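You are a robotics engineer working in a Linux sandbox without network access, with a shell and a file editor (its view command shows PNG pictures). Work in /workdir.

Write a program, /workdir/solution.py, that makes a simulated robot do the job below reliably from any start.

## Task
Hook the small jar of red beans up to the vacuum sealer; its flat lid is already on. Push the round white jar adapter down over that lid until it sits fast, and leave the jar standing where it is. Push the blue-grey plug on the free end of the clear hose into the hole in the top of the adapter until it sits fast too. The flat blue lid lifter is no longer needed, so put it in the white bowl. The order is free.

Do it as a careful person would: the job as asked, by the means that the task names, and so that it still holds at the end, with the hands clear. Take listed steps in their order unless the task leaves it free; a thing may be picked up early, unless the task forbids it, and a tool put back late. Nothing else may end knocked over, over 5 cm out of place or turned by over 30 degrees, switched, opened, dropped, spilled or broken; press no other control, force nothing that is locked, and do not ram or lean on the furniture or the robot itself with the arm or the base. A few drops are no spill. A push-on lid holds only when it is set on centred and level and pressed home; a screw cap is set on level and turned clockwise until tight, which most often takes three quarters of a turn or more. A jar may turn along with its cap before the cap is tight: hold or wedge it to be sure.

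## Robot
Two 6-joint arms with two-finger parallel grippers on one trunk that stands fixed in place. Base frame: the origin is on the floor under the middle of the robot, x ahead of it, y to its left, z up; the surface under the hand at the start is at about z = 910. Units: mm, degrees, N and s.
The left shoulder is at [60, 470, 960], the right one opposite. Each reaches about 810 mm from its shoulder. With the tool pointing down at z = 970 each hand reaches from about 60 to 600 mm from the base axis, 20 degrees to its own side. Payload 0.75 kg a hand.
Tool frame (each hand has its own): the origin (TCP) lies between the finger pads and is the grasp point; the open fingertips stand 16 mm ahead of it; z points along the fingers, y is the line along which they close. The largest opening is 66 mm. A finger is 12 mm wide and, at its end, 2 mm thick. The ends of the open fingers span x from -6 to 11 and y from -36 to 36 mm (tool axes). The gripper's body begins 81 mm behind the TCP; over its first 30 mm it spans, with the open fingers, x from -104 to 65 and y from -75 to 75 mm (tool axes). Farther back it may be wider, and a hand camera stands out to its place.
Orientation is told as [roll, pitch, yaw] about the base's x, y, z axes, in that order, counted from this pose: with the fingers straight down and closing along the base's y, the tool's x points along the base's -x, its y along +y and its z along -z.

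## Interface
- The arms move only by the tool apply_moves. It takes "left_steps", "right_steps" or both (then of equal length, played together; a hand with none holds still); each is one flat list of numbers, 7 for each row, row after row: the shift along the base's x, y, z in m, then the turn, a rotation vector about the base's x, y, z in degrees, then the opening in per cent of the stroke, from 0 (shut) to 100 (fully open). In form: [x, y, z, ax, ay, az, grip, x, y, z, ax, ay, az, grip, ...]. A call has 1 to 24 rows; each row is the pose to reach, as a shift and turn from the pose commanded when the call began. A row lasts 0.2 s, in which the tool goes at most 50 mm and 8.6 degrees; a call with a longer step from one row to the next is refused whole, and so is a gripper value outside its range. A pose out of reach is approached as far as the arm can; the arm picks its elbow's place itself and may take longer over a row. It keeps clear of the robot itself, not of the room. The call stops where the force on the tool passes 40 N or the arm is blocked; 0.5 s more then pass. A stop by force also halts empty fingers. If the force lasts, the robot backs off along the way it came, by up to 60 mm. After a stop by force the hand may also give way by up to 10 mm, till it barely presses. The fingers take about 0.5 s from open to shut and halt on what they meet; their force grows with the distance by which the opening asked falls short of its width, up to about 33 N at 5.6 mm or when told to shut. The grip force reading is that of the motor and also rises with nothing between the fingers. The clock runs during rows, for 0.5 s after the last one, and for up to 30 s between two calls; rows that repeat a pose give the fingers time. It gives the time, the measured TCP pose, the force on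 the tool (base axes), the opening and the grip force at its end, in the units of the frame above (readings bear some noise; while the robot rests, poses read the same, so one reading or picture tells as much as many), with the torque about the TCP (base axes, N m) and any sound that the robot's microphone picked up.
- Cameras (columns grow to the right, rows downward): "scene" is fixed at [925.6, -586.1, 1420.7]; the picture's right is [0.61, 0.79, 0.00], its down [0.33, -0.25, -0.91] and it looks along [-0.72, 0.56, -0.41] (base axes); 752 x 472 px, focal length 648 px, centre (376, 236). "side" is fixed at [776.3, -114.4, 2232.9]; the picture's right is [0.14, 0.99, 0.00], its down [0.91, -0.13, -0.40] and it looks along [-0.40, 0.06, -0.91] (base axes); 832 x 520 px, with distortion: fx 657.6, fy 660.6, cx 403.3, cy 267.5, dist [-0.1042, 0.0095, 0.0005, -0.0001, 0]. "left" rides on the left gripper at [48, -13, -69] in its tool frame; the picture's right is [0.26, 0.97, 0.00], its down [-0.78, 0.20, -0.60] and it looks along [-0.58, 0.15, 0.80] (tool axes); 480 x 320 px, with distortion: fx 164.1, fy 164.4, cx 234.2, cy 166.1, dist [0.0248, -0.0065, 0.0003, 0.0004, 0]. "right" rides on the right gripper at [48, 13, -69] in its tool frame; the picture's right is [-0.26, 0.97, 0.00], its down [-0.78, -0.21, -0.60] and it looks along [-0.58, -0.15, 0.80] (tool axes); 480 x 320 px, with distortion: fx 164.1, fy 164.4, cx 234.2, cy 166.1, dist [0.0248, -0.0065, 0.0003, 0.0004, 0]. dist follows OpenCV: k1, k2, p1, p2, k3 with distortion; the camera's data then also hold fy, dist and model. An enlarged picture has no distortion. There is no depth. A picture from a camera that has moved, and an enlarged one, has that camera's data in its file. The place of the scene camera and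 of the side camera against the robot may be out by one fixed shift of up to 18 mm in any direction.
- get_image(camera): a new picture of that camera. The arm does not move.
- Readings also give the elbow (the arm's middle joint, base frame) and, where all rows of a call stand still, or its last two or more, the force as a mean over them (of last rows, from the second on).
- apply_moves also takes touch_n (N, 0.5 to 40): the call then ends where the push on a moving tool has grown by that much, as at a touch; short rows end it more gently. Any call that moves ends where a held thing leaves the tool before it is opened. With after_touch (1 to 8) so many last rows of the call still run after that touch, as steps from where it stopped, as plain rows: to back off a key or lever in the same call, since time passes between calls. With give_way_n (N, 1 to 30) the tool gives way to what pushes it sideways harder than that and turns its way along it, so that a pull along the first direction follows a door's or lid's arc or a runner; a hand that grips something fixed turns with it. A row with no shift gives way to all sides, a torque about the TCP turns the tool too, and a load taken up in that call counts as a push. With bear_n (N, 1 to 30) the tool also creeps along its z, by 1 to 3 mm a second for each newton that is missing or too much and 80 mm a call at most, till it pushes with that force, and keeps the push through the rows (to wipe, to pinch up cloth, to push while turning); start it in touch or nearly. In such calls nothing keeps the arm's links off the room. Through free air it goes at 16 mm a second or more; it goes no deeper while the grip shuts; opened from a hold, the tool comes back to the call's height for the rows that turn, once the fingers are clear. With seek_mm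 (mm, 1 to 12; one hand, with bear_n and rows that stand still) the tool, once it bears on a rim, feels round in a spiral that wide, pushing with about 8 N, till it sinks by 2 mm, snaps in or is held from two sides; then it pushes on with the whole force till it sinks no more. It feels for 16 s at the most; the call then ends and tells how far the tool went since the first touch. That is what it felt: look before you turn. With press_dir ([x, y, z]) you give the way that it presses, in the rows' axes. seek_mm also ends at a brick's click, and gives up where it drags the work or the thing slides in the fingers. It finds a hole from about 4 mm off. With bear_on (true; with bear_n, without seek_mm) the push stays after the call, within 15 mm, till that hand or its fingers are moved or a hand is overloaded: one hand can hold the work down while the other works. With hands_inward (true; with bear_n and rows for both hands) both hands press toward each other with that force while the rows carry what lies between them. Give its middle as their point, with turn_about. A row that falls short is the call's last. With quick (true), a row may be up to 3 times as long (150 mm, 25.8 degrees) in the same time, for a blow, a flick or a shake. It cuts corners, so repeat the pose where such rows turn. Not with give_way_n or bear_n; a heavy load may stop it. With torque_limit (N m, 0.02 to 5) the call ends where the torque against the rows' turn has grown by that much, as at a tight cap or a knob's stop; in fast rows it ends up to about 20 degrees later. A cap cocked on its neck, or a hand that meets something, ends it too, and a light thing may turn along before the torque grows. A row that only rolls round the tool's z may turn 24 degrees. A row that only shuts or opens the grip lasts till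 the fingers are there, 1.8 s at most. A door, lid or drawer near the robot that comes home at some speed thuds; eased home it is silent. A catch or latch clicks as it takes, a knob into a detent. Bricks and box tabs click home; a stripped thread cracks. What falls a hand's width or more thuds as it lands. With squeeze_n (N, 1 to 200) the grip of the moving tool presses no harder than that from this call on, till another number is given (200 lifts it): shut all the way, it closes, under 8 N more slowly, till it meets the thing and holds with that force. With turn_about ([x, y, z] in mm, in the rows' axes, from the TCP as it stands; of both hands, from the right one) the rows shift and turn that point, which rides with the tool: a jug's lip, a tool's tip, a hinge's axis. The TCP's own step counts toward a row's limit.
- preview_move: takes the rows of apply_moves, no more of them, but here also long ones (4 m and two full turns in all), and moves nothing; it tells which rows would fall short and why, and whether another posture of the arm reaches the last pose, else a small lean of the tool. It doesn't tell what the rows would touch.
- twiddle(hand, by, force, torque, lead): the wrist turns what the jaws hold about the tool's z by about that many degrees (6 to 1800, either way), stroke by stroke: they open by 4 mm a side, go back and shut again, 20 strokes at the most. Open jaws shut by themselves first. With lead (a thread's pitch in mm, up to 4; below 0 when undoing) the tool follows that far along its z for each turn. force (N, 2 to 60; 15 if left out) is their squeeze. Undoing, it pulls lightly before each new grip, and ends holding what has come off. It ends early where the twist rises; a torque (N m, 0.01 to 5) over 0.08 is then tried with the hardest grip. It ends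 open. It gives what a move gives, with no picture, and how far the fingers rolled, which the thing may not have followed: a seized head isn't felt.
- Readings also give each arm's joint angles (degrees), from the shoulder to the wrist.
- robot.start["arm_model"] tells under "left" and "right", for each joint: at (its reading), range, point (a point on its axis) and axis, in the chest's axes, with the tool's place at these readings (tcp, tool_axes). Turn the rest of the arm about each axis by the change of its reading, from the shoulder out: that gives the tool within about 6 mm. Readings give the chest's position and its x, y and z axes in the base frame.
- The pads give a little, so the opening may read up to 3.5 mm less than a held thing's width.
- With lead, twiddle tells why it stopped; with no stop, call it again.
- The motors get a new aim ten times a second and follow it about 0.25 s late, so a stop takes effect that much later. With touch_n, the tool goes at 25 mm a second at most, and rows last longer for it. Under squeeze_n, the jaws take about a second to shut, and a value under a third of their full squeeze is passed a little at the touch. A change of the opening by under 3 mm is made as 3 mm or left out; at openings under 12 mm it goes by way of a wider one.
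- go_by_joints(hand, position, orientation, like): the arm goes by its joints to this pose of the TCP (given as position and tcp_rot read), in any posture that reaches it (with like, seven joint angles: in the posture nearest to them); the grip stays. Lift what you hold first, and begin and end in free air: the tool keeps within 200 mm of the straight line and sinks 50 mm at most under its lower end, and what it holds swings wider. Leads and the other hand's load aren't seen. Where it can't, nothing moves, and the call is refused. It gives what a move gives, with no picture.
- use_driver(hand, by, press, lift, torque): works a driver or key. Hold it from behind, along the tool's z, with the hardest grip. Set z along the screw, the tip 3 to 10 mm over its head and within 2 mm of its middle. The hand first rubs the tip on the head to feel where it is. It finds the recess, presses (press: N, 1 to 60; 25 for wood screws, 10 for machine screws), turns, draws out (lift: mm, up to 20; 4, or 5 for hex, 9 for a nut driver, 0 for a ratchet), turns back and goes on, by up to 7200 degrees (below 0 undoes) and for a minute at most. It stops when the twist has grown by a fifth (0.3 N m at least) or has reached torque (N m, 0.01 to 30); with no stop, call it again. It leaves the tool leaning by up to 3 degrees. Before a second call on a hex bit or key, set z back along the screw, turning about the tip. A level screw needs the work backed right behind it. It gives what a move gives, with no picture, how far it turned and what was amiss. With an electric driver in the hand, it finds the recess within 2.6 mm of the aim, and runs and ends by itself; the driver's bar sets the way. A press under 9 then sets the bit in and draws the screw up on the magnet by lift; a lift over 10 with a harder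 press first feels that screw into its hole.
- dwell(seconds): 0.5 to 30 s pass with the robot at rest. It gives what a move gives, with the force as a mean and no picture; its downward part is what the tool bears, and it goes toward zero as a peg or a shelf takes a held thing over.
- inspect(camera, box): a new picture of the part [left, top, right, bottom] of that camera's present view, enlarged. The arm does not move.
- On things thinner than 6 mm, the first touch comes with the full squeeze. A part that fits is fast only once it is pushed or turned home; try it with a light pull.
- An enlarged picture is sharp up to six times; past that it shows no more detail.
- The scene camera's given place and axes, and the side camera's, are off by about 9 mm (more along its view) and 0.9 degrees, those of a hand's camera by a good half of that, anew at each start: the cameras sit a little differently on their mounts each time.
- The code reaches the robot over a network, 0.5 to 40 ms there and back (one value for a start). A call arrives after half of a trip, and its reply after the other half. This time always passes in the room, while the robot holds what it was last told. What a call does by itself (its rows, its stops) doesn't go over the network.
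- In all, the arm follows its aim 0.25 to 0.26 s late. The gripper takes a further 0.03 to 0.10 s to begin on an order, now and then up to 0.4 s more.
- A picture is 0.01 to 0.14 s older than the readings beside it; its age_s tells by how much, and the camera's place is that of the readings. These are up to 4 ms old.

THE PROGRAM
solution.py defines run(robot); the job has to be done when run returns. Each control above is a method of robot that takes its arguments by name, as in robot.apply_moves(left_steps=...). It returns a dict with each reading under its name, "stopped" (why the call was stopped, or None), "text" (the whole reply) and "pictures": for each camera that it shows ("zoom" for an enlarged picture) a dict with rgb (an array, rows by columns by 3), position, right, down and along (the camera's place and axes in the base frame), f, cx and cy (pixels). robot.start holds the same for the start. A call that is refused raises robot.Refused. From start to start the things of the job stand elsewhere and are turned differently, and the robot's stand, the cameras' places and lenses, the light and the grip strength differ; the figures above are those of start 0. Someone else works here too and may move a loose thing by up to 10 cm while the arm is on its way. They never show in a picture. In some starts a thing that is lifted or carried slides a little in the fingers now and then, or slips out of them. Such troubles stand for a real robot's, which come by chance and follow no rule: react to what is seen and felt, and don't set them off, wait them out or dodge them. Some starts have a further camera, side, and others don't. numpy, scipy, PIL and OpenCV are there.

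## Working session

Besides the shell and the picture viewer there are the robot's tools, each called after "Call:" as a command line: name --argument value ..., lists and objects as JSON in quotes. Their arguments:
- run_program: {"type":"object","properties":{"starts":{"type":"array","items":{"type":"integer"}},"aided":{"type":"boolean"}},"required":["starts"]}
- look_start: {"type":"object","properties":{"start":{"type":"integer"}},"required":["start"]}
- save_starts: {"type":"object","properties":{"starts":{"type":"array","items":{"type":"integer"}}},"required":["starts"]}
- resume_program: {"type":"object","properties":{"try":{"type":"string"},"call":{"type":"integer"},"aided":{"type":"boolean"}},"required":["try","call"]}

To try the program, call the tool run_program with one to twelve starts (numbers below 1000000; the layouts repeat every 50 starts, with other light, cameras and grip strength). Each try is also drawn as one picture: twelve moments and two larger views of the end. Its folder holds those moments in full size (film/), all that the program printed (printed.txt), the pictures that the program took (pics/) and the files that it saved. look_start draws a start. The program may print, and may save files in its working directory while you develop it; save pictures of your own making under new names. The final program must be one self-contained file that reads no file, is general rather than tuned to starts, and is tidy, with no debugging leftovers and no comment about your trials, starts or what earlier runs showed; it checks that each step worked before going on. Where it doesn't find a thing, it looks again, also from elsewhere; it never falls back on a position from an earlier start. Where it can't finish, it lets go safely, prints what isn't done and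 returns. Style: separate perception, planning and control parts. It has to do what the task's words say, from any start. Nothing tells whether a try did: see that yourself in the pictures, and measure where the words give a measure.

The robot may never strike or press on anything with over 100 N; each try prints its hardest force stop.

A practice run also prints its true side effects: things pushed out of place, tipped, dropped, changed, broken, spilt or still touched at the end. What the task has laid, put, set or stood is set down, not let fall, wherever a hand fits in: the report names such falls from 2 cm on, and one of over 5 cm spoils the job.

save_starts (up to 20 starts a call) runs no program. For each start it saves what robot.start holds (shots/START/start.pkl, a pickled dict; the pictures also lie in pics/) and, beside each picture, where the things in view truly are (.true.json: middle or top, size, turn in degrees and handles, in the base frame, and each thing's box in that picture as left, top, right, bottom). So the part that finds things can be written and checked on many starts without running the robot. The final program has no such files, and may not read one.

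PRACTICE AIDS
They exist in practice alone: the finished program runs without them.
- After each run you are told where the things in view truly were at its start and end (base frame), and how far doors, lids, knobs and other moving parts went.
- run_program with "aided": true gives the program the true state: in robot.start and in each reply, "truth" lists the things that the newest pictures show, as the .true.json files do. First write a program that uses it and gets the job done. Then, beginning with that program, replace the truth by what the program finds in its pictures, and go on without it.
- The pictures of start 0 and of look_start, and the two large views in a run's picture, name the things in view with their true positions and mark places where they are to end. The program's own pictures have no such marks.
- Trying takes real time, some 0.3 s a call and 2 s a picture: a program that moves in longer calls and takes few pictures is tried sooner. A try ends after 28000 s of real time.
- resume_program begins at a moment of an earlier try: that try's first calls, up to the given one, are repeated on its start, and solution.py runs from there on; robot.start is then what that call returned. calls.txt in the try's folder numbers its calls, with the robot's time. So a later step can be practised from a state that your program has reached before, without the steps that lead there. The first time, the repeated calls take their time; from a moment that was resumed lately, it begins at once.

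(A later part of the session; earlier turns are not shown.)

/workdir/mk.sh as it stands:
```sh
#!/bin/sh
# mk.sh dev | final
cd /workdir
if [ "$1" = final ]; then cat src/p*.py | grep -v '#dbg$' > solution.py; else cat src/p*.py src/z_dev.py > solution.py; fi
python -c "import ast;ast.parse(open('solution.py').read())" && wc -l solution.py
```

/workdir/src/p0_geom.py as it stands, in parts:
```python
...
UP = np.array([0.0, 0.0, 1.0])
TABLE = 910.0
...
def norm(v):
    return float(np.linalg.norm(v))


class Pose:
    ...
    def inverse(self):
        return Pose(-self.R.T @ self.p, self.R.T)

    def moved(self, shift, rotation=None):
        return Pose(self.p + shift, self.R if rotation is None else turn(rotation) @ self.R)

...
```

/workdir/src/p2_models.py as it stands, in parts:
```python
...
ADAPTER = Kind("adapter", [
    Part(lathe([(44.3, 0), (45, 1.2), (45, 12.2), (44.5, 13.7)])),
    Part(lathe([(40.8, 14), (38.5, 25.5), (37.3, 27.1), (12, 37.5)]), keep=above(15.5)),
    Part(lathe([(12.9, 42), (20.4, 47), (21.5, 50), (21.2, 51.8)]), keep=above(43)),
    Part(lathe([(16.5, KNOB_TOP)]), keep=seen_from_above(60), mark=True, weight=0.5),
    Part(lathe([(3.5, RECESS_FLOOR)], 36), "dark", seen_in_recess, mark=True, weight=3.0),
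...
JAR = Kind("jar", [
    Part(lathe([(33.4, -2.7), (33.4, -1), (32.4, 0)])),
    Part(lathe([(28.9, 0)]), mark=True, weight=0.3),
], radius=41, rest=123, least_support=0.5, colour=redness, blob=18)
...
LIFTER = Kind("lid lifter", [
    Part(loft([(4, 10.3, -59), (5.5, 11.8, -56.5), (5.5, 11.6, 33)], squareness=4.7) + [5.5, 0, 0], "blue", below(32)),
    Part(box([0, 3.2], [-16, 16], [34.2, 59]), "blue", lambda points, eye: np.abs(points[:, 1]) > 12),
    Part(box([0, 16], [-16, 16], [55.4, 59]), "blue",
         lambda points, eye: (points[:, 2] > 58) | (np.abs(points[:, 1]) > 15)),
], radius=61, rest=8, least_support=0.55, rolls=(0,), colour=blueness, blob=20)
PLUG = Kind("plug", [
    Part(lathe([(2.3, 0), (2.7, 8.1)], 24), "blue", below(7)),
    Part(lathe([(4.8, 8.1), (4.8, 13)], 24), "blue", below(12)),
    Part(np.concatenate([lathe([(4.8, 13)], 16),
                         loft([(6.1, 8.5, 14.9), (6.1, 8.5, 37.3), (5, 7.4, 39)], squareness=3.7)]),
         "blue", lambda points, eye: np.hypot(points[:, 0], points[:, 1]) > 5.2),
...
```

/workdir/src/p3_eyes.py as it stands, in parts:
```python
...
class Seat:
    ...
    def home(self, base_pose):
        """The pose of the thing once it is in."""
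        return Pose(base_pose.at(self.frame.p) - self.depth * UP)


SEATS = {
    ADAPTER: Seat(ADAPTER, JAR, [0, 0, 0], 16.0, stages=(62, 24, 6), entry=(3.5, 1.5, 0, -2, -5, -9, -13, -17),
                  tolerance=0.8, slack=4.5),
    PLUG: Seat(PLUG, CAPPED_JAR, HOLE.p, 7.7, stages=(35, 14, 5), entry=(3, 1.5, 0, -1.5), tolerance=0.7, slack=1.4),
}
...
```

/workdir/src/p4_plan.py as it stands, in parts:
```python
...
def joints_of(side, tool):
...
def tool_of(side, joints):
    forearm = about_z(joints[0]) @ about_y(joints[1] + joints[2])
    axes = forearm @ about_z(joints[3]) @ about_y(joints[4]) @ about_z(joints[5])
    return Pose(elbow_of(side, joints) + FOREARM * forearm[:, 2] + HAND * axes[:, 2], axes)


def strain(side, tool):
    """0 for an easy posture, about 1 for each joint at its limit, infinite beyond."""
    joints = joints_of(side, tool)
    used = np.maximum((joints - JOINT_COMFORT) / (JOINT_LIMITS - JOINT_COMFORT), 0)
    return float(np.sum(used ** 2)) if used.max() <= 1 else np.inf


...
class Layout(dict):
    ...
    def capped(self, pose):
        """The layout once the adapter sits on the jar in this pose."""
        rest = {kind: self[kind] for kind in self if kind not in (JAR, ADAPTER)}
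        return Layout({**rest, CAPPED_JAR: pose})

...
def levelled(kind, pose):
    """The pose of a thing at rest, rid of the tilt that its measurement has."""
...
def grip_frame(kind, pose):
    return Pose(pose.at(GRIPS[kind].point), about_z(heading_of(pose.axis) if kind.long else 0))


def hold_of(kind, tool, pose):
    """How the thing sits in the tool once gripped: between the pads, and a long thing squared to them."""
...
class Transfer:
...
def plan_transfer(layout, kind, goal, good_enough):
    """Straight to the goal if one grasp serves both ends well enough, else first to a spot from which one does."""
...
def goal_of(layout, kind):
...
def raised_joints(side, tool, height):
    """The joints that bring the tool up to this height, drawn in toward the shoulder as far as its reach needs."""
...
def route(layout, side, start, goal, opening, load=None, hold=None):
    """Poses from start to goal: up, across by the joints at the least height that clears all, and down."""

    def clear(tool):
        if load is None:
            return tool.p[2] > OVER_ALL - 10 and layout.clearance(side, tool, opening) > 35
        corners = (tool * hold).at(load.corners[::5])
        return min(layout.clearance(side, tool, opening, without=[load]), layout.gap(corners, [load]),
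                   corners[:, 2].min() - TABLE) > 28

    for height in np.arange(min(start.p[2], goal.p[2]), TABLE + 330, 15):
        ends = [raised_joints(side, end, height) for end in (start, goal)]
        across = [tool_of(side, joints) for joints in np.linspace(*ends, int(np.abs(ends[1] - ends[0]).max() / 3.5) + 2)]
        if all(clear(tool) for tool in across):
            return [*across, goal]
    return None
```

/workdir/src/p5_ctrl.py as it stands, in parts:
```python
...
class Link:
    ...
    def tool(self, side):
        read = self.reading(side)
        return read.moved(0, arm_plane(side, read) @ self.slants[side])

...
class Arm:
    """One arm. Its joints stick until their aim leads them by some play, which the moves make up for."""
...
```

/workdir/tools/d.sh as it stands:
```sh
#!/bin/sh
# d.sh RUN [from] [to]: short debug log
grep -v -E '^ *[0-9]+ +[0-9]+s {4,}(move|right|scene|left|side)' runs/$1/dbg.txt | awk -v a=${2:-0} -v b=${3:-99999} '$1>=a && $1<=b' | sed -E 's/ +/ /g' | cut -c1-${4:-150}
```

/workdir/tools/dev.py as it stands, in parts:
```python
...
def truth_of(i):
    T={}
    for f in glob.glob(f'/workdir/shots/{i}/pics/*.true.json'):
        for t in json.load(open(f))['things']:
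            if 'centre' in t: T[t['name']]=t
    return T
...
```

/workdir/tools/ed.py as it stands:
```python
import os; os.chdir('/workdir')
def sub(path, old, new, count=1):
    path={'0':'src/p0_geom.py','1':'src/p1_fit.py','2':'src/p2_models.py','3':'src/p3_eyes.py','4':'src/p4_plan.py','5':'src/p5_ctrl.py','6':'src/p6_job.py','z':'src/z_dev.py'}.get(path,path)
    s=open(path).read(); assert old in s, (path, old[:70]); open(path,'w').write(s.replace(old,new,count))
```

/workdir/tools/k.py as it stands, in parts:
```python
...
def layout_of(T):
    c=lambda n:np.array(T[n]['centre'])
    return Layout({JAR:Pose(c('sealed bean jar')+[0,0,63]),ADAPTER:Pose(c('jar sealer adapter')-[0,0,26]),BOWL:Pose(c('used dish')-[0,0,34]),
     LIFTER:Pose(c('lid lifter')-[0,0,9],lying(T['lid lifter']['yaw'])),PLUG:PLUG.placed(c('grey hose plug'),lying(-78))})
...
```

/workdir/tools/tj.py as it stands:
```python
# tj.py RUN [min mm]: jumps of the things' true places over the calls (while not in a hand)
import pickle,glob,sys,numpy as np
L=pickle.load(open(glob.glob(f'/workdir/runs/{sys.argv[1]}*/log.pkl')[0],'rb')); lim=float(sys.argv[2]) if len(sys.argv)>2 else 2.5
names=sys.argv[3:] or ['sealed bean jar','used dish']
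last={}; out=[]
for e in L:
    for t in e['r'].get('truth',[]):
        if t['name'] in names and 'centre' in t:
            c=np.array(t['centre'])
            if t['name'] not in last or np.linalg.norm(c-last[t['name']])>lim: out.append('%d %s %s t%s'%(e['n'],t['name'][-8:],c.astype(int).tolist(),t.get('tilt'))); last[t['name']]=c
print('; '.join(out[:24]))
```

```bash
cd /workdir && python - <<'E'
exec(open('/workdir/tools/ed.py').read())
sub('4','''    """Poses from start to goal: up, across by the joints at the least height that clears all, and down."""
''','''    """Poses from start to goal: up, across by the joints at the least height that clears all, and down.

    The plug goes as straight as the joints allow, so that its hose is not led round anything."""
''')
sub('4','''    for height in np.arange(min(start.p[2], goal.p[2]), TABLE + 330, 15):
        ends = [raised_joints(side, end, height) for end in (start, goal)]
        across = [tool_of(side, joints) for joints in np.linspace(*ends, int(np.abs(ends[1] - ends[0]).max() / 3.5) + 2)]
        if all(clear(tool) for tool in across):
            return [*across, goal]
    return None''','''    for straightness in (1, 0.7, 0.4, 0) if load is PLUG else (0,):
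        for height in np.arange(min(start.p[2], goal.p[2]), TABLE + 330 - 90 * straightness, 15):
            ends = [raised_joints(side, end, height) for end in (start, goal)]
            swing = [tool_of(side, joints) for joints in np.linspace(*ends, int(np.abs(ends[1] - ends[0]).max() / 3.5) + 2)]
            line = np.linspace(swing[0].p, swing[-1].p, len(swing))
            across = [tool.moved(straightness * (point - tool.p)) for tool, point in zip(swing, line)]
            if all(strain(side, tool) < np.inf for tool in across[1:-1] if straightness) and all(map(clear, across)):
                return [*across, goal]
    return None''')
E
cat > /tmp/k2.py <<'E'
exec(open('/workdir/tools/k.py').read().split("if __name__")[0])
out=[]
for i in range(int(sys.argv[1]),int(sys.argv[2])):
    T=truth_of(i); T.setdefault('grey hose plug',{'centre':[442,339,916]}); L=layout_of(T); L=L.capped(SEATS[ADAPTER].home(L[JAR])); L.pop(LIFTER); k=PLUG
    for n in range(3):
        t=plan_transfer(L,k,goal_of(L,k),4+2*n)
        if t.final: break
        L[k]=t.end
    g=grip_frame(k,L[k])*t.grasp; h=hold_of(k,g,levelled(k,L[k])); e=t.end*h.inverse()
    w=route(L,'left',g.moved(30*UP),e.moved(35*UP),0,k,h); P=np.array([x.p for x in w[:-1]])
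    J=np.array([joints_of('left',x) for x in w[:-1]])
    out.append('%d:%.0f/%.0f/%.0f'%(i,np.linalg.norm(P-np.linspace(P[0],P[-1],len(P)),axis=1).max(),P[:,2].max(),np.abs(np.diff(J,axis=0)).max()))
print(' '.join(out))
E
python /tmp/k2.py 0 25 & python /tmp/k2.py 25 50; wait
```

```text
0:0/1138/4 1:42/1170/3 2:0/1137/4 3:16/1138/4 4:0/1138/4 5:0/1138/4 6:31/1151/4 7:45/1156/3 8:0/1139/4 9:17/1138/4 10:32/1151/4 11:31/1151/4 12:36/1153/4 13:0/1141/4 14:15/1151/4 15:0/1141/4 16:0/1138/4 17:34/1153/4 18:52/1168/3 19:31/1152/4 20:28/1141/4 21:17/1138/4 22:0/1139/4 23:0/1139/5 24:31/1152/4
25:32/1151/4 26:33/1151/4 27:0/1149/4 28:42/1170/3 29:45/1156/3 30:0/1138/4 31:0/1138/4 32:10/1150/4 33:29/1152/4 34:40/1170/3 35:0/1138/4 36:0/1138/4 37:26/1155/4 38:0/1139/4 39:0/1138/4 40:19/1138/4 41:0/1138/4 42:0/1138/4 43:19/1141/4 44:17/1138/4 45:0/1139/5 46:44/1156/3 47:0/1138/4 48:60/1168/3 49:39/1138/4
```

```bash
cd /workdir
./mk.sh dev
```

```text
1879 solution.py
```

Call:
run_program --starts '[1,3,7,13,16,17,19,28]' --aided true

```text
start 1: the program ran to its end; ended at 288 s after 186 calls; force stops 0; side effects: none; picture: runs/020_start1/film.png
truly, at the start (base frame, mm): sealed bean jar middle [376.0, 244.0, 971.0], turned -54.0 degrees; jar sealer adapter middle [470.0, 20.0, 936.0], turned -70.0 degrees; lid lifter middle [322.0, 106.0, 919.0], turned -64.0 degrees; used dish top [326.0, -285.0, 918.0], turned 34.0 degrees; sealed bean jar lid middle [376.0, 244.0, 1032.0], turned -124.0 degrees; used dish middle [326.0, -285.0, 944.0], turned 34.0 degrees; grey hose plug middle [442.0, 339.0, 916.0], turned -78.0 degrees; spare jar lid middle [545.0, -385.0, 912.0], turned -50.0 degrees; empty pint jar middle [590.0, -600.0,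 971.0], turned -80.0 degrees; clear hose middle [609.0, 290.0, 956.0]; top right unit drawer middle [457.0, -455.0, 781.0], slid to 0.0 (shut 0.0, open 475.0)
truly, at the end (base frame, mm): sealed bean jar middle [377.0, 244.0, 971.0], turned -54.0 degrees; jar sealer adapter middle [377.0, 244.0, 1044.0], turned -65.0 degrees; lid lifter middle [325.0, -284.0, 956.0], turned -89.0 degrees; used dish top [327.0, -285.0, 918.0], turned 35.0 degrees; grey hose plug middle [376.0, 244.0, 1077.0], turned 76.0 degrees; sealed bean jar lid middle [377.0, 244.0, 1032.0], turned -123.0 degrees; used dish middle [327.0, -285.0, 944.0], turned 35.0 degrees; clear hose middle [563.0, 270.0, 1067.0]; spare jar lid middle [545.0, -385.0, 912.0], turned -50.0 degrees; empty pint jar middle [590.0, -600.0, 971.0], turned -80.0 degrees; bent used jar lid middle [525.0, -678.0, 914.0], turned 110.0 degrees; screw band middle [685.0, 472.0, 919.0], turned -90.0 degrees
truly, parts that move: top right unit drawer slides from 0 (shut) to 475 (open) mm: 0 at the start, 0 to 0 on the way, 0 at the end; sealer lid turns from 0 (shut) to 100 (open) degrees: -0 at the start, -0 to -0 on the way, -0 at the end; sealer lock lever turns from 0 (shut) to 75 (open) degrees: 0 at the start, 0 to 0 on the way, -0 at the end; vacuum button slides from 0 (shut) to 2 (open) mm: -0 at the start, -0 to -0 on the way, -0 at the end; seal button slides from 0 (shut) to 2 (open) mm: -0 at the start, -0 to -0 on the way, -0 at the end; stop button slides from 0 (shut) to 2 (open) mm: -0 at the start, -0 to -0 on the way, -0 at the end; right middle cupboard door turns from 0 (shut) to 108 (open) degrees: 0 at the start, 0 to 0 on the way, 0 at the end
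186  288s END cpu 48

start 3: the program ran to its end; ended at 317 s after 204 calls; force stops 0; side effects: none; picture: runs/020_start3/film.png
truly, at the start (base frame, mm): sealed bean jar middle [424.0, 199.0, 971.0], turned -118.0 degrees; jar sealer adapter middle [430.0, 9.0, 936.0], turned 173.0 degrees; lid lifter middle [417.0, -91.0, 919.0], turned 8.0 degrees; used dish top [407.0, -236.0, 918.0], turned 166.0 degrees; sealed bean jar lid middle [424.0, 199.0, 1032.0], turned 172.0 degrees; grey hose plug middle [492.0, 289.0, 916.0], turned -78.0 degrees; used dish middle [407.0, -236.0, 944.0], turned 166.0 degrees; spare jar lid middle [595.0, -435.0, 912.0], turned -50.0 degrees; clear hose middle [659.0, 240.0, 956.0]; empty pint jar middle [640.0, -650.0, 971.0], turned -80.0 degrees; top right unit drawer middle [507.0, -505.0, 781.0], slid to 0.0 (shut 0.0, open 475.0)
truly, at the end (base frame, mm): sealed bean jar middle [423.0, 199.0, 971.0], turned -118.0 degrees; jar sealer adapter middle [423.0, 199.0, 1044.0], turned 173.0 degrees; lid lifter middle [407.0, -233.0, 957.0], turned 12.0 degrees; used dish top [407.0, -236.0, 918.0], turned 166.0 degrees; grey hose plug middle [423.0, 199.0, 1077.0], turned 83.0 degrees; sealed bean jar lid middle [423.0, 199.0, 1032.0], turned 173.0 degrees; used dish middle [407.0, -236.0, 944.0], turned 166.0 degrees; spare jar lid middle [595.0, -435.0, 912.0], turned -50.0 degrees; clear hose middle [612.0, 223.0, 1066.0]; empty pint jar middle [640.0, -650.0, 971.0], turned -80.0 degrees; top right unit drawer middle [507.0, -505.0, 781.0], slid to 0.0 (shut 0.0, open 475.0); kitchen scale tare button middle [514.0, 775.0, 929.0], slid to -0.0 (shut 0.0, open 2.0); bent used jar lid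 middle [575.0, -728.0, 914.0], turned 110.0 degrees
truly, parts that move: top right unit drawer slides from 0 (shut) to 475 (open) mm: 0 at the start, 0 to 0 on the way, 0 at the end; kitchen scale tare button slides from 0 (shut) to 2 (open) mm: -0 at the start, -0 to -0 on the way, -0 at the end; sealer lid turns from 0 (shut) to 100 (open) degrees: -0 at the start, -0 to -0 on the way, -0 at the end; sealer lock lever turns from 0 (shut) to 75 (open) degrees: 0 at the start, 0 to 0 on the way, -0 at the end; vacuum button slides from 0 (shut) to 2 (open) mm: -0 at the start, -0 to -0 on the way, -0 at the end; seal button slides from 0 (shut) to 2 (open) mm: -0 at the start, -0 to -0 on the way, -0 at the end; stop button slides from 0 (shut) to 2 (open) mm: -0 at the start, -0 to -0 on the way, -0 at the end; right middle cupboard door turns from 0 (shut) to 108 (open) degrees: 0 at the start, 0 to 0 on the way, 0 at the end
Trouble: the left arm was stopped in row 4 (left hand): the held thing left the tool; the commanded pose is now the measured one
204  317s END cpu 62

start 7: the program ran to its end; ended at 1577 s after 849 calls; force stops 1, the hardest at 40 N; side effects: bean jar tipped; bean jar was pushed out of place; picture: runs/020_start7/film.png
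truly, at the start (base frame, mm): sealed bean jar middle [375.0, 125.0, 971.0], turned -86.0 degrees; jar sealer adapter middle [400.0, -16.0, 936.0], turned 11.0 degrees; lid lifter middle [259.0, -57.0, 919.0], turned 94.0 degrees; used dish top [454.0, -280.0, 918.0], turned 150.0 degrees; sealed bean jar lid middle [375.0, 125.0, 1032.0], turned -156.0 degrees; grey hose plug middle [442.0, 239.0, 916.0], turned -78.0 degrees; used dish middle [454.0, -280.0, 944.0], turned 150.0 degrees; spare jar lid middle [545.0, -485.0, 912.0], turned -50.0 degrees; clear hose middle [609.0, 190.0, 956.0]; empty pint jar middle [590.0, -700.0, 971.0], turned -80.0 degrees
truly, at the end (base frame, mm): sealed bean jar middle [344.0, 74.0, 952.0], turned -30.0 degrees; jar sealer adapter middle [312.0, 8.0, 956.0], turned -23.0 degrees; lid lifter middle [287.0, -115.0, 925.0], turned 93.0 degrees; used dish top [454.0, -280.0, 918.0], turned 150.0 degrees; used dish middle [454.0, -280.0, 944.0], turned 150.0 degrees; spare jar lid middle [545.0, -485.0, 912.0], turned -50.0 degrees; empty pint jar middle [590.0, -700.0, 971.0], turned -80.0 degrees; top right unit drawer middle [457.0, -555.0, 781.0], slid to 0.0 (shut 0.0, open 475.0)
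truly, parts that move: sealer lock lever turns from 0 (shut) to 75 (open) degrees: 0 at the start, 0 to 0 on the way, -0 at the end; sealer lid turns from 0 (shut) to 100 (open) degrees: -0 at the start, -0 to -0 on the way, -0 at the end; top right unit drawer slides from 0 (shut) to 475 (open) mm: 0 at the start, 0 to 0 on the way, 0 at the end; right middle cupboard door turns from 0 (shut) to 108 (open) degrees: 0 at the start, 0 to 0 on the way, 0 at the end; vacuum button slides from 0 (shut) to 2 (open) mm: -0 at the start, -0 to -0 on the way, -0 at the end; seal button slides from 0 (shut) to 2 (open) mm: -0 at the start, -0 to -0 on the way, -0 at the end
Trouble: the right arm was stopped in row 6 (right hand): the held thing left the tool; the commanded pose is now the measured one
Trouble: the right arm was stopped in row 2 (right hand): the force on the tool passed its limit at 40 N (the readings are from after the stop); the commanded pose is now the measured one
Trouble: there is no room to take the lid lifter
Trouble: the lid lifter could not be taken
Trouble: the lid lifter could not be taken
Not done: the lid lifter is not in its place
849 1577s END cpu 323

start 13: the program ran to its end; ended at 349 s after 233 calls; force stops 0; side effects: none; picture: runs/020_start13/film.png
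truly, at the start (base frame, mm): sealed bean jar middle [547.0, 276.0, 971.0], turned -105.0 degrees; jar sealer adapter middle [501.0, 148.0, 936.0], turned -84.0 degrees; lid lifter middle [303.0, 120.0, 919.0], turned -78.0 degrees; used dish top [511.0, -150.0, 918.0], turned -111.0 degrees; empty pint jar middle [640.0, -550.0, 971.0], turned -80.0 degrees; bent used jar lid middle [575.0, -628.0, 914.0], turned 110.0 degrees; spare jar lid middle [595.0, -335.0, 912.0], turned -50.0 degrees; top right unit drawer middle [507.0, -405.0, 781.0], slid to 0.0 (shut 0.0, open 475.0); used dish middle [511.0, -150.0, 944.0], turned -111.0 degrees; kitchen scale tare button middle [514.0, 875.0, 929.0], slid to -0.0 (shut 0.0, open 2.0)
truly, at the end (base frame, mm): sealed bean jar middle [546.0, 276.0, 971.0], turned -105.0 degrees; jar sealer adapter middle [546.0, 276.0, 1044.0], turned -86.0 degrees; lid lifter middle [512.0, -149.0, 956.0], turned -107.0 degrees; used dish top [512.0, -149.0, 918.0], turned -111.0 degrees; grey hose plug middle [547.0, 277.0, 1077.0], turned 99.0 degrees; empty pint jar middle [640.0, -550.0, 971.0], turned -80.0 degrees; bent used jar lid middle [575.0, -628.0, 914.0], turned 110.0 degrees; spare jar lid middle [595.0, -335.0, 912.0], turned -50.0 degrees; clear hose middle [685.0, 313.0, 1048.0]; used dish middle [512.0, -149.0, 944.0], turned -111.0 degrees; top right unit drawer middle [507.0, -405.0, 781.0], slid to 0.0 (shut 0.0, open 475.0)
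truly, parts that move: top right unit drawer slides from 0 (shut) to 475 (open) mm: 0 at the start, 0 to 0 on the way, 0 at the end; kitchen scale tare button slides from 0 (shut) to 2 (open) mm: -0 at the start, -0 to -0 on the way, -0 at the end; sealer lock lever turns from 0 (shut) to 75 (open) degrees: 0 at the start, 0 to 0 on the way, -0 at the end; sealer lid turns from 0 (shut) to 100 (open) degrees: -0 at the start, -0 to -0 on the way, -0 at the end; vacuum button slides from 0 (shut) to 2 (open) mm: -0 at the start, -0 to -0 on the way, -0 at the end; right middle cupboard door turns from 0 (shut) to 108 (open) degrees: 0 at the start, 0 to 0 on the way, 0 at the end; stop button slides from 0 (shut) to 2 (open) mm: -0 at the start, -0 to -0 on the way, -0 at the end; seal button slides from 0 (shut) to 2 (open) mm: -0 at the start, -0 to -0 on the way, -0 at the end
233  349s END cpu 50

start 16: the program ran to its end; ended at 469 s after 292 calls; force stops 0; side effects: none; picture: runs/020_start16/film.png
truly, at the start (base frame, mm): sealed bean jar middle [381.0, 70.0, 971.0], turned -86.0 degrees; jar sealer adapter middle [437.0, -52.0, 936.0], turned 157.0 degrees; lid lifter middle [258.0, -12.0, 919.0], turned 92.0 degrees; used dish top [313.0, -282.0, 918.0], turned 159.0 degrees; sealed bean jar lid middle [381.0, 70.0, 1032.0], turned -156.0 degrees; used dish middle [313.0, -282.0, 944.0], turned 159.0 degrees; grey hose plug middle [442.0, 239.0, 916.0], turned -78.0 degrees; clear hose middle [609.0, 190.0, 956.0]
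truly, at the end (base frame, mm): sealed bean jar middle [382.0, 69.0, 971.0], turned -86.0 degrees; jar sealer adapter middle [382.0, 69.0, 1044.0], turned 142.0 degrees; lid lifter middle [314.0, -283.0, 956.0], turned 88.0 degrees; used dish top [313.0, -282.0, 918.0], turned 159.0 degrees; used dish middle [313.0, -282.0, 944.0], turned 159.0 degrees; spare jar lid middle [545.0, -485.0, 912.0], turned -50.0 degrees; kitchen scale tare button middle [464.0, 725.0, 929.0], slid to -0.0 (shut 0.0, open 2.0); empty pint jar middle [590.0, -700.0, 971.0], turned -80.0 degrees; grey hose plug middle [382.0, 68.0, 1077.0], turned 84.0 degrees; dehydrator timer dial middle [661.0, 675.0, 1020.0], turned to 0.0 degrees (shut 0.0, open 270.0); clear hose middle [565.0, 135.0, 1067.0]; sealed bean jar lid middle [382.0, 69.0, 1032.0], turned -154.0 degrees
truly, parts that move: kitchen scale tare button slides from 0 (shut) to 2 (open) mm: -0 at the start, -0 to -0 on the way, -0 at the end; dehydrator timer dial turns from 0 (shut) to 270 (open) degrees: 0 at the start, 0 to 0 on the way, 0 at the end; top right unit drawer slides from 0 (shut) to 475 (open) mm: 0 at the start, 0 to 0 on the way, 0 at the end; sealer lock lever turns from 0 (shut) to 75 (open) degrees: 0 at the start, 0 to 0 on the way, -0 at the end; sealer lid turns from 0 (shut) to 100 (open) degrees: -0 at the start, -0 to -0 on the way, -0 at the end; seal button slides from 0 (shut) to 2 (open) mm: -0 at the start, -0 to -0 on the way, -0 at the end; vacuum button slides from 0 (shut) to 2 (open) mm: -0 at the start, -0 to -0 on the way, -0 at the end; right middle cupboard door turns from 0 (shut) to 108 (open) degrees: 0 at the start, 0 to 0 on the way, 0 at the end
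Trouble: the left arm was stopped in row 5 (left hand): the held thing left the tool; the commanded pose is now the measured one
292  469s END cpu 79

start 17: the program ran to its end; ended at 349 s after 221 calls; force stops 0; side effects: none; picture: runs/020_start17/film.png
truly, at the start (base frame, mm): sealed bean jar middle [427.0, 203.0, 971.0], turned -96.0 degrees; jar sealer adapter middle [525.0, 39.0, 936.0], turned -174.0 degrees; lid lifter middle [412.0, -28.0, 919.0], turned -108.0 degrees; used dish top [424.0, -221.0, 918.0], turned 120.0 degrees; sealed bean jar lid middle [427.0, 203.0, 1032.0], turned -166.0 degrees; used dish middle [424.0, -221.0, 944.0], turned 120.0 degrees; grey hose plug middle [492.0, 289.0, 916.0], turned -78.0 degrees
truly, at the end (base frame, mm): sealed bean jar middle [427.0, 202.0, 971.0], turned -97.0 degrees; jar sealer adapter middle [427.0, 202.0, 1044.0], turned -172.0 degrees; lid lifter middle [425.0, -220.0, 956.0], turned -107.0 degrees; used dish top [424.0, -221.0, 918.0], turned 120.0 degrees; grey hose plug middle [427.0, 203.0, 1077.0], turned 71.0 degrees; sealed bean jar lid middle [427.0, 202.0, 1032.0], turned -166.0 degrees; used dish middle [424.0, -221.0, 944.0], turned 120.0 degrees; spare jar lid middle [595.0, -435.0, 912.0], turned -50.0 degrees; clear hose middle [613.0, 223.0, 1066.0]; empty pint jar middle [640.0, -650.0, 971.0], turned -80.0 degrees; top right unit drawer middle [507.0, -505.0, 781.0], slid to 0.0 (shut 0.0, open 475.0); bent used jar lid middle [575.0, -728.0, 914.0], turned 110.0 degrees
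truly, parts that move: top right unit drawer slides from 0 (shut) to 475 (open) mm: 0 at the start, 0 to 0 on the way, 0 at the end; sealer lock lever turns from 0 (shut) to 75 (open) degrees: 0 at the start, 0 to 0 on the way, -0 at the end; sealer lid turns from 0 (shut) to 100 (open) degrees: -0 at the start, -0 to -0 on the way, -0 at the end; vacuum button slides from 0 (shut) to 2 (open) mm: -0 at the start, -0 to -0 on the way, -0 at the end; seal button slides from 0 (shut) to 2 (open) mm: -0 at the start, -0 to -0 on the way, -0 at the end; right middle cupboard door turns from 0 (shut) to 108 (open) degrees: 0 at the start, 0 to 0 on the way, 0 at the end; second right unit drawer slides from 0 (shut) to 475 (open) mm: 0 at the start, 0 to 0 on the way, 0 at the end; stop button slides from 0 (shut) to 2 (open) mm: -0 at the start, -0 to -0 on the way, -0 at the end
221  349s END cpu 56

start 19: the program ran to its end; ended at 282 s after 186 calls; force stops 0; side effects: none; picture: runs/020_start19/film.png
truly, at the start (base frame, mm): sealed bean jar middle [393.0, 193.0, 971.0], turned 3.0 degrees; jar sealer adapter middle [412.0, 37.0, 936.0], turned 77.0 degrees; lid lifter middle [467.0, -90.0, 919.0], turned -169.0 degrees; used dish top [474.0, -261.0, 918.0], turned -28.0 degrees; sealed bean jar lid middle [393.0, 193.0, 1032.0], turned -67.0 degrees; grey hose plug middle [492.0, 289.0, 916.0], turned -78.0 degrees; used dish middle [474.0, -261.0, 944.0], turned -28.0 degrees; spare jar lid middle [595.0, -435.0, 912.0], turned -50.0 degrees; clear hose middle [659.0, 240.0, 956.0]; top right unit drawer middle [507.0, -505.0, 781.0], slid to 0.0 (shut 0.0, open 475.0); empty pint jar middle [640.0, -650.0, 971.0], turned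 -80.0 degrees; bent used jar lid middle [575.0, -728.0, 914.0], turned 110.0 degrees
truly, at the end (base frame, mm): sealed bean jar middle [393.0, 193.0, 971.0], turned 3.0 degrees; jar sealer adapter middle [393.0, 193.0, 1044.0], turned 75.0 degrees; lid lifter middle [476.0, -259.0, 956.0], turned -165.0 degrees; used dish top [475.0, -260.0, 918.0], turned -28.0 degrees; grey hose plug middle [393.0, 193.0, 1077.0], turned 65.0 degrees; sealed bean jar lid middle [393.0, 193.0, 1032.0], turned -66.0 degrees; used dish middle [475.0, -260.0, 944.0], turned -28.0 degrees; spare jar lid middle [595.0, -435.0, 912.0], turned -50.0 degrees; clear hose middle [594.0, 219.0, 1068.0]; empty pint jar middle [640.0, -650.0, 971.0], turned -80.0 degrees; top right unit drawer middle [507.0, -505.0, 781.0], slid to 0.0 (shut 0.0, open 475.0); kitchen scale tare button middle [514.0, 775.0, 929.0], slid to -0.0 (shut 0.0, open 2.0); bent used jar lid middle [575.0, -728.0, 914.0], turned 110.0 degrees
truly, parts that move: top right unit drawer slides from 0 (shut) to 475 (open) mm: 0 at the start, 0 to 0 on the way, 0 at the end; kitchen scale tare button slides from 0 (shut) to 2 (open) mm: -0 at the start, -0 to -0 on the way, -0 at the end; sealer lock lever turns from 0 (shut) to 75 (open) degrees: 0 at the start, 0 to 0 on the way, -0 at the end; sealer lid turns from 0 (shut) to 100 (open) degrees: -0 at the start, -0 to -0 on the way, -0 at the end; vacuum button slides from 0 (shut) to 2 (open) mm: -0 at the start, -0 to -0 on the way, -0 at the end; stop button slides from 0 (shut) to 2 (open) mm: -0 at the start, -0 to -0 on the way, -0 at the end; seal button slides from 0 (shut) to 2 (open) mm: -0 at the start, -0 to -0 on the way, -0 at the end; second right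 unit drawer slides from 0 (shut) to 475 (open) mm: 0 at the start, 0 to 0 on the way, 0 at the end
186  282s END cpu 49

start 28: the program ran to its end; ended at 452 s after 266 calls; force stops 2, the hardest at 45 N; side effects: none; picture: runs/020_start28/film.png
truly, at the start (base frame, mm): sealed bean jar middle [378.0, 246.0, 971.0], turned -7.0 degrees; jar sealer adapter middle [497.0, 51.0, 936.0], turned -95.0 degrees; lid lifter middle [388.0, 25.0, 919.0], turned 104.0 degrees; used dish top [470.0, -221.0, 918.0], turned 27.0 degrees; sealed bean jar lid middle [378.0, 246.0, 1032.0], turned -77.0 degrees; grey hose plug middle [442.0, 339.0, 916.0], turned -78.0 degrees; spare jar lid middle [545.0, -385.0, 912.0], turned -50.0 degrees; used dish middle [470.0, -221.0, 944.0], turned 27.0 degrees; empty pint jar middle [590.0, -600.0, 971.0], turned -80.0 degrees; clear hose middle [609.0, 290.0, 956.0]; bent used jar lid middle [525.0, -678.0, 914.0], turned 110.0 degrees; top right unit drawer middle [457.0, -455.0, 781.0], slid to 0.0 (shut 0.0, open 475.0)
truly, at the end (base frame, mm): sealed bean jar middle [378.0, 246.0, 971.0], turned -7.0 degrees; jar sealer adapter middle [378.0, 246.0, 1044.0], turned -96.0 degrees; lid lifter middle [472.0, -221.0, 956.0], turned 104.0 degrees; used dish top [470.0, -221.0, 918.0], turned 27.0 degrees; grey hose plug middle [378.0, 246.0, 1077.0], turned 78.0 degrees; sealed bean jar lid middle [378.0, 246.0, 1032.0], turned -75.0 degrees; clear hose middle [564.0, 272.0, 1066.0]; spare jar lid middle [545.0, -385.0, 912.0], turned -50.0 degrees; used dish middle [470.0, -221.0, 944.0], turned 27.0 degrees; empty pint jar middle [590.0, -600.0, 971.0], turned -80.0 degrees; bent used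 jar lid middle [525.0, -678.0, 914.0], turned 110.0 degrees; screw band middle [685.0, 472.0, 919.0], turned -90.0 degrees
truly, parts that move: top right unit drawer slides from 0 (shut) to 475 (open) mm: 0 at the start, 0 to 0 on the way, 0 at the end; sealer lock lever turns from 0 (shut) to 75 (open) degrees: 0 at the start, 0 to 0 on the way, -0 at the end; sealer lid turns from 0 (shut) to 100 (open) degrees: -0 at the start, -0 to -0 on the way, -0 at the end; vacuum button slides from 0 (shut) to 2 (open) mm: -0 at the start, -0 to -0 on the way, -0 at the end; seal button slides from 0 (shut) to 2 (open) mm: -0 at the start, -0 to -0 on the way, -0 at the end; stop button slides from 0 (shut) to 2 (open) mm: -0 at the start, -0 to -0 on the way, -0 at the end; right middle cupboard door turns from 0 (shut) to 108 (open) degrees: 0 at the start, 0 to 0 on the way, 0 at the end; dial turns from 0 (shut) to 355 (open) degrees: 0 at the start, 0 to 0 on the way, 0 at the end
Trouble: the fingers missed the lid lifter
Trouble: the right arm was stopped in row 3 (right hand): the force on the tool passed its limit at 40 N (the readings are from after the stop); the commanded pose is now the measured one
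266  452s END cpu 113
```

```bash
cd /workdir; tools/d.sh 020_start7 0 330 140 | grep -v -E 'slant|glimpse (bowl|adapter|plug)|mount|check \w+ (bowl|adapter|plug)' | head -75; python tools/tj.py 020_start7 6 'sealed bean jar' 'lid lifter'
```

```text
 8 6s glimpse jar [ 346.8 105.4 1033. ] err [-28.2 -19.6 0. ] tilt 0.8 
 10 6s glimpse lid lifter [229.6 -68.5 918. ] err [-29.4 -11.5 -1. ] head 94 pitch 0 roll -1 
 22 33s check left jar [ 373.1 122.9 1036.4] err [-1.9 -2.1 3.4] tilt 0.2 sup 0.83 seen 1.00
 24 38s check left lid lifter [256. -60.9 921.2] err [-3. -3.9 2.2] head 91 pitch -1 roll -1 sup 0.93 seen 1.00
 27 48s take lid lifter right final True cost 0.7 [ 65. 34. 72. 0. 74. -26.]
 31 55s standoff 110 lid lifter [254.8 -50.9 917. ] err [-4.2 6.1 -2. ] head 96 pitch 2 roll -0 sup 0.90 seen 1.00
 36 61s NOT WHERE PLANNED
 44 67s glimpse jar [ 346.8 105.4 1033. ] err [-28.2 -19.6 -0. ] tilt 0.8 
 46 67s glimpse lid lifter [295.8 -42.3 918. ] err [-23.2 -19.3 -1. ] head 96 pitch -0 roll -2 
 57 94s check left jar [ 369.9 124.2 1037.9] err [-5.1 -0.8 4.9] tilt 3.0 sup 0.84 seen 1.00
 59 98s check left lid lifter [316.4 -25.9 920.1] err [-2.6 -2.9 1.1] head 91 pitch -1 roll -1 sup 0.92 seen 1.00
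 62 107s take lid lifter right final True cost 5.6 [ 62. 30. 80. -8. 55. -27.]
 65 114s standoff 110 lid lifter [315.3 -14.3 915.9] err [-3.7 8.7 -3.1] head 97 pitch 3 roll 2 sup 0.94 seen 1.00
 69 118s standoff 40 lid lifter [316.1 -16.8 916.9] err [-2.9 6.2 -2.1] head 97 pitch 3 roll 1 sup 0.89 seen 1.00
 73 121s standoff 10 lid lifter [316. -17. 915.5] err [-3. 6. -3.5] head 97 pitch 1 roll -4 sup 0.82 seen 1.00
 75 123s miss [0.1 0.7 3.8]
 76 125s width 24.2
 78 128s >> stopped in row 6 (right hand): the held thing left the tool; the commanded pose is now the measured one
 78 128s TROUBLE the right arm was stopped in row 6 (right hand): the held thing left the tool; the commanded pose is now the measured one
 89 141s glimpse jar [ 346.5 106. 1033. ] err [-28.5 -19. 0. ] tilt 0.8 
 94 141s glimpse lid lifter [256.1 -49.4 918. ] err [-45.9 0.6 -6. ] head 95 pitch 0 roll 1 
105 171s check left jar [ 369.9 124.7 1037.9] err [-5.1 -0.3 4.9] tilt 3.0 sup 0.85 seen 1.00
109 180s blue share [-0.13, -0.08, -0.02, -0.01, -0.0]
113 190s check left lid lifter [309.2 -53.8 922.2] err [ 7.2 -3.8 -1.8] head 88 pitch -2 roll 5 sup 0.58 seen 1.00
115 194s take adapter left final True cost 0.5 [-68. 49. 50. 44. 68. -80.]
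119 203s standoff 110 adapter [395.2 -17.2 933. ] err [-4.8 -1.2 -3. ] tilt 1.3 sup 0.84 seen 0.95
123 207s standoff 40 adapter [396. -14.9 933.4] err [-4. 1.1 -2.6] tilt 1.0 sup 0.89 seen 0.84
125 209s standoff 10 adapter [396.2 -14.2 933.5] err [-3.8 1.8 -2.5] tilt 0.9 sup 0.89 seen 0.76
126 210s miss [-0.2 0. -1.1]
127 212s width 40.8
129 217s carried adapter [-63. 19. 60. 39. 81. -63.]
130 217s hold adapter [3.1 0. 1.9] moved [-0.8 -0.2 1.2] turned [-0.9 1.3 0.9] sup 0.82 seen 0.62
134 224s GAP [ 2.9 -9.6 78.2] ax [ 1.1 -0.1] true [ 0.5 -7. 78.7] tilt 1 F [6.4, -13.7, 5.7] op 40.6
137 228s GAP [-1. 2.3 61.3] ax [-0.2 0.2] true [-0.9 1.9 61.7] tilt 1 F [10.5, -18.3, 9.2] op 40.6
140 231s GAP [ 0.4 -0.8 24.3] ax [-0.6 0.5] true [ 0.3 -1.2 24.7] tilt 1 F [2.3, -7.0, 5.8] op 40.6
145 236s GAP [-0.3 1.4 10.1] ax [-1. 0.1] true [-0.6 1. 9.7] tilt 1 F [-6.8, 14.9, -9.4] op 40.6
149 239s GAP [0.7 0.3 6.7] ax [0. 0.1] true [ 1. -0.1 6.7] tilt 1 F [6.3, -13.6, 5.1] op 40.6
159 247s GAP [-4.4 -0.9 10.3] ax [0.7 2.3] true [-4.3 -1. 10.7] tilt 3 F [-0.6, 1.7, -9.9] op 40.6
163 250s GAP [0.1 0.6 6.6] ax [0. 0.1] true [-0. 0.9 6.7] tilt 1 F [-0.2, -1.8, 6.5] op 40.5
173 258s GAP [ 0.8 0.1 -14.7] ax [-0.4 0. ] true [ 1.2 -0. -14.3] tilt 0 F [1.7, -8.1, 9.6] op 40.5
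176 264s adapter released ja[375 125 971] t0 ad[ 375 124 1042] t0 pl[442 239 916] t90 li[303 -50 925] t90 bo[ 454 -280 944] t0
181 270s press look adapter [ 371.2 124.8 1045.3] err [-3.8 0.8 3.3] tilt 0.6 sup 0.80 seen 0.91
184 273s press look adapter [ 370.8 124.6 1045.1] err [-4.2 0.6 3.1] tilt 0.9 sup 0.83 seen 0.84
189 279s bear 4 [ 371.8 122.9 1083.5] [13.6, -14.9, 13.0] snaps 0 None ad[ 374 124 1042] t0
190 280s ease [ 2. -2.2 0. ] [-6.0, 4.8, -4.6]
191 283s bear 8 [ 371.6 123. 1083.6] [9.6, -9.3, 18.4] snaps 0 None 
192 284s ease [ 1.5 -1.3 0. ] [-7.6, 8.0, -1.2]
193 286s bear 12 [ 371.8 122.7 1083.7] [7.5, -7.1, 25.0] snaps 0 None ja[375 124 971] t0 ad[ 375 124 1042] t0
194 289s bear 16 [ 371.6 123.1 1083.6] [7.5, -7.0, 27.2] snaps 0 None 
195 291s >> heard: snap
195 291s bear 20 [ 371.7 123. 1083.7] [6.3, -6.3, 31.6] snaps 1 None 
198 294s adapter pressed ad[ 375 124 1044] t0
199 300s take lid lifter right final True cost 1.0 [ 57. 34. 73. 6. 65. -33.]
202 305s standoff 110 lid lifter [309.6 -44.4 936.2] err [ 6.6 5.6 11.2] head 94 pitch -2 roll 2 sup 0.61 seen 1.00
206 309s standoff 40 lid lifter [310.2 -44. 933.7] err [7.2 6. 8.7] head 94 pitch -1 roll 3 sup 0.56 seen 0.94
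211 314s NOT WHERE PLANNED
217 321s glimpse jar with the adapter [ 343.3 111.1 1044. ] err [-31.7 -12.9 0. ] tilt 0.9 
222 321s glimpse lid lifter [272.2 -52.1 918. ] err [-30.8 -2.1 -7. ] head 96 pitch 0 roll 14 
231 346s check left jar with the adapter [ 371.1 122.6 1048.8] err [-3.9 -1.4 4.8] tilt 0.6 sup 0.82 seen 1.00
235 355s blue share [-0.13, -0.08, -0.02, -0.01, -0.01]
239 366s check left lid lifter [307. -64.3 924.3] err [ 4. -14.3 -0.7] head 87 pitch -2 roll 31 sup 0.57 seen 1.00
242 375s take lid lifter right final True cost 0.7 [ 57. 32. 76. 6. 64. -32.]
246 382s standoff 110 lid lifter [309.2 -41.2 934.8] err [6.2 8.8 9.8] head 94 pitch -4 roll 3 sup 0.57 seen 1.00
249 386s NOT WHERE PLANNED
255 392s glimpse jar with the adapter [ 343.1 111.4 1044. ] err [-31.9 -12.6 0. ] tilt 0.9 
260 392s glimpse lid lifter [300.9 -83.6 918. ] err [ -2.1 -33.6 -7. ] head 97 pitch -1 roll 7 
269 418s check left jar with the adapter [ 370.5 122.4 1048.6] err [-4.5 -1.6 4.6] tilt 0.3 sup 0.85 seen 1.00
273 427s blue share [-0.13, -0.08, -0.03, -0.01, -0.01]
289 474s FIND lid lifter
308 522s check right lid lifter [312.9 -34.9 908.9] err [ 9.9 15.1 -16.1] head 95 pitch 8 roll 45 sup 0.69 seen 1.00
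312 535s take lid lifter right final True cost 1.3 [ 63. 33. 77. -8. 54. -30.]
316 543s standoff 110 lid lifter [313.4 -27.3 895.4] err [ 10.4 22.7 -29.6] head 94 pitch 4 roll 44 sup 0.71 seen 1.00
318 545s standoff 40 lid lifter [315.3 -22.2 894.7] err [ 12.3 27.8 -30.3] head 94 pitch 5 roll 12 sup 0.74 seen 1.00
320 548s >> stopped in row 2 (right hand): the force on the tool passed its limit at 40 N (the readings are from after the stop); the comman
320 548s TROUBLE the right arm was stopped in row 2 (right hand): the force on the tool passed its limit at 40 N (the readings are from afte
1 bean jar [375, 125, 971] t0; 1 d lifter [259, -57, 919] t0; 32 d lifter [319, -23, 919] t0; 77 d lifter [320, -22, 938] t1; 78 d lifter [302, -50, 924] t93; 482 bean jar [357, 91, 979] t33; 483 bean jar [344, 74, 952] t87; 483 d lifter [286, -116, 925] t90
```

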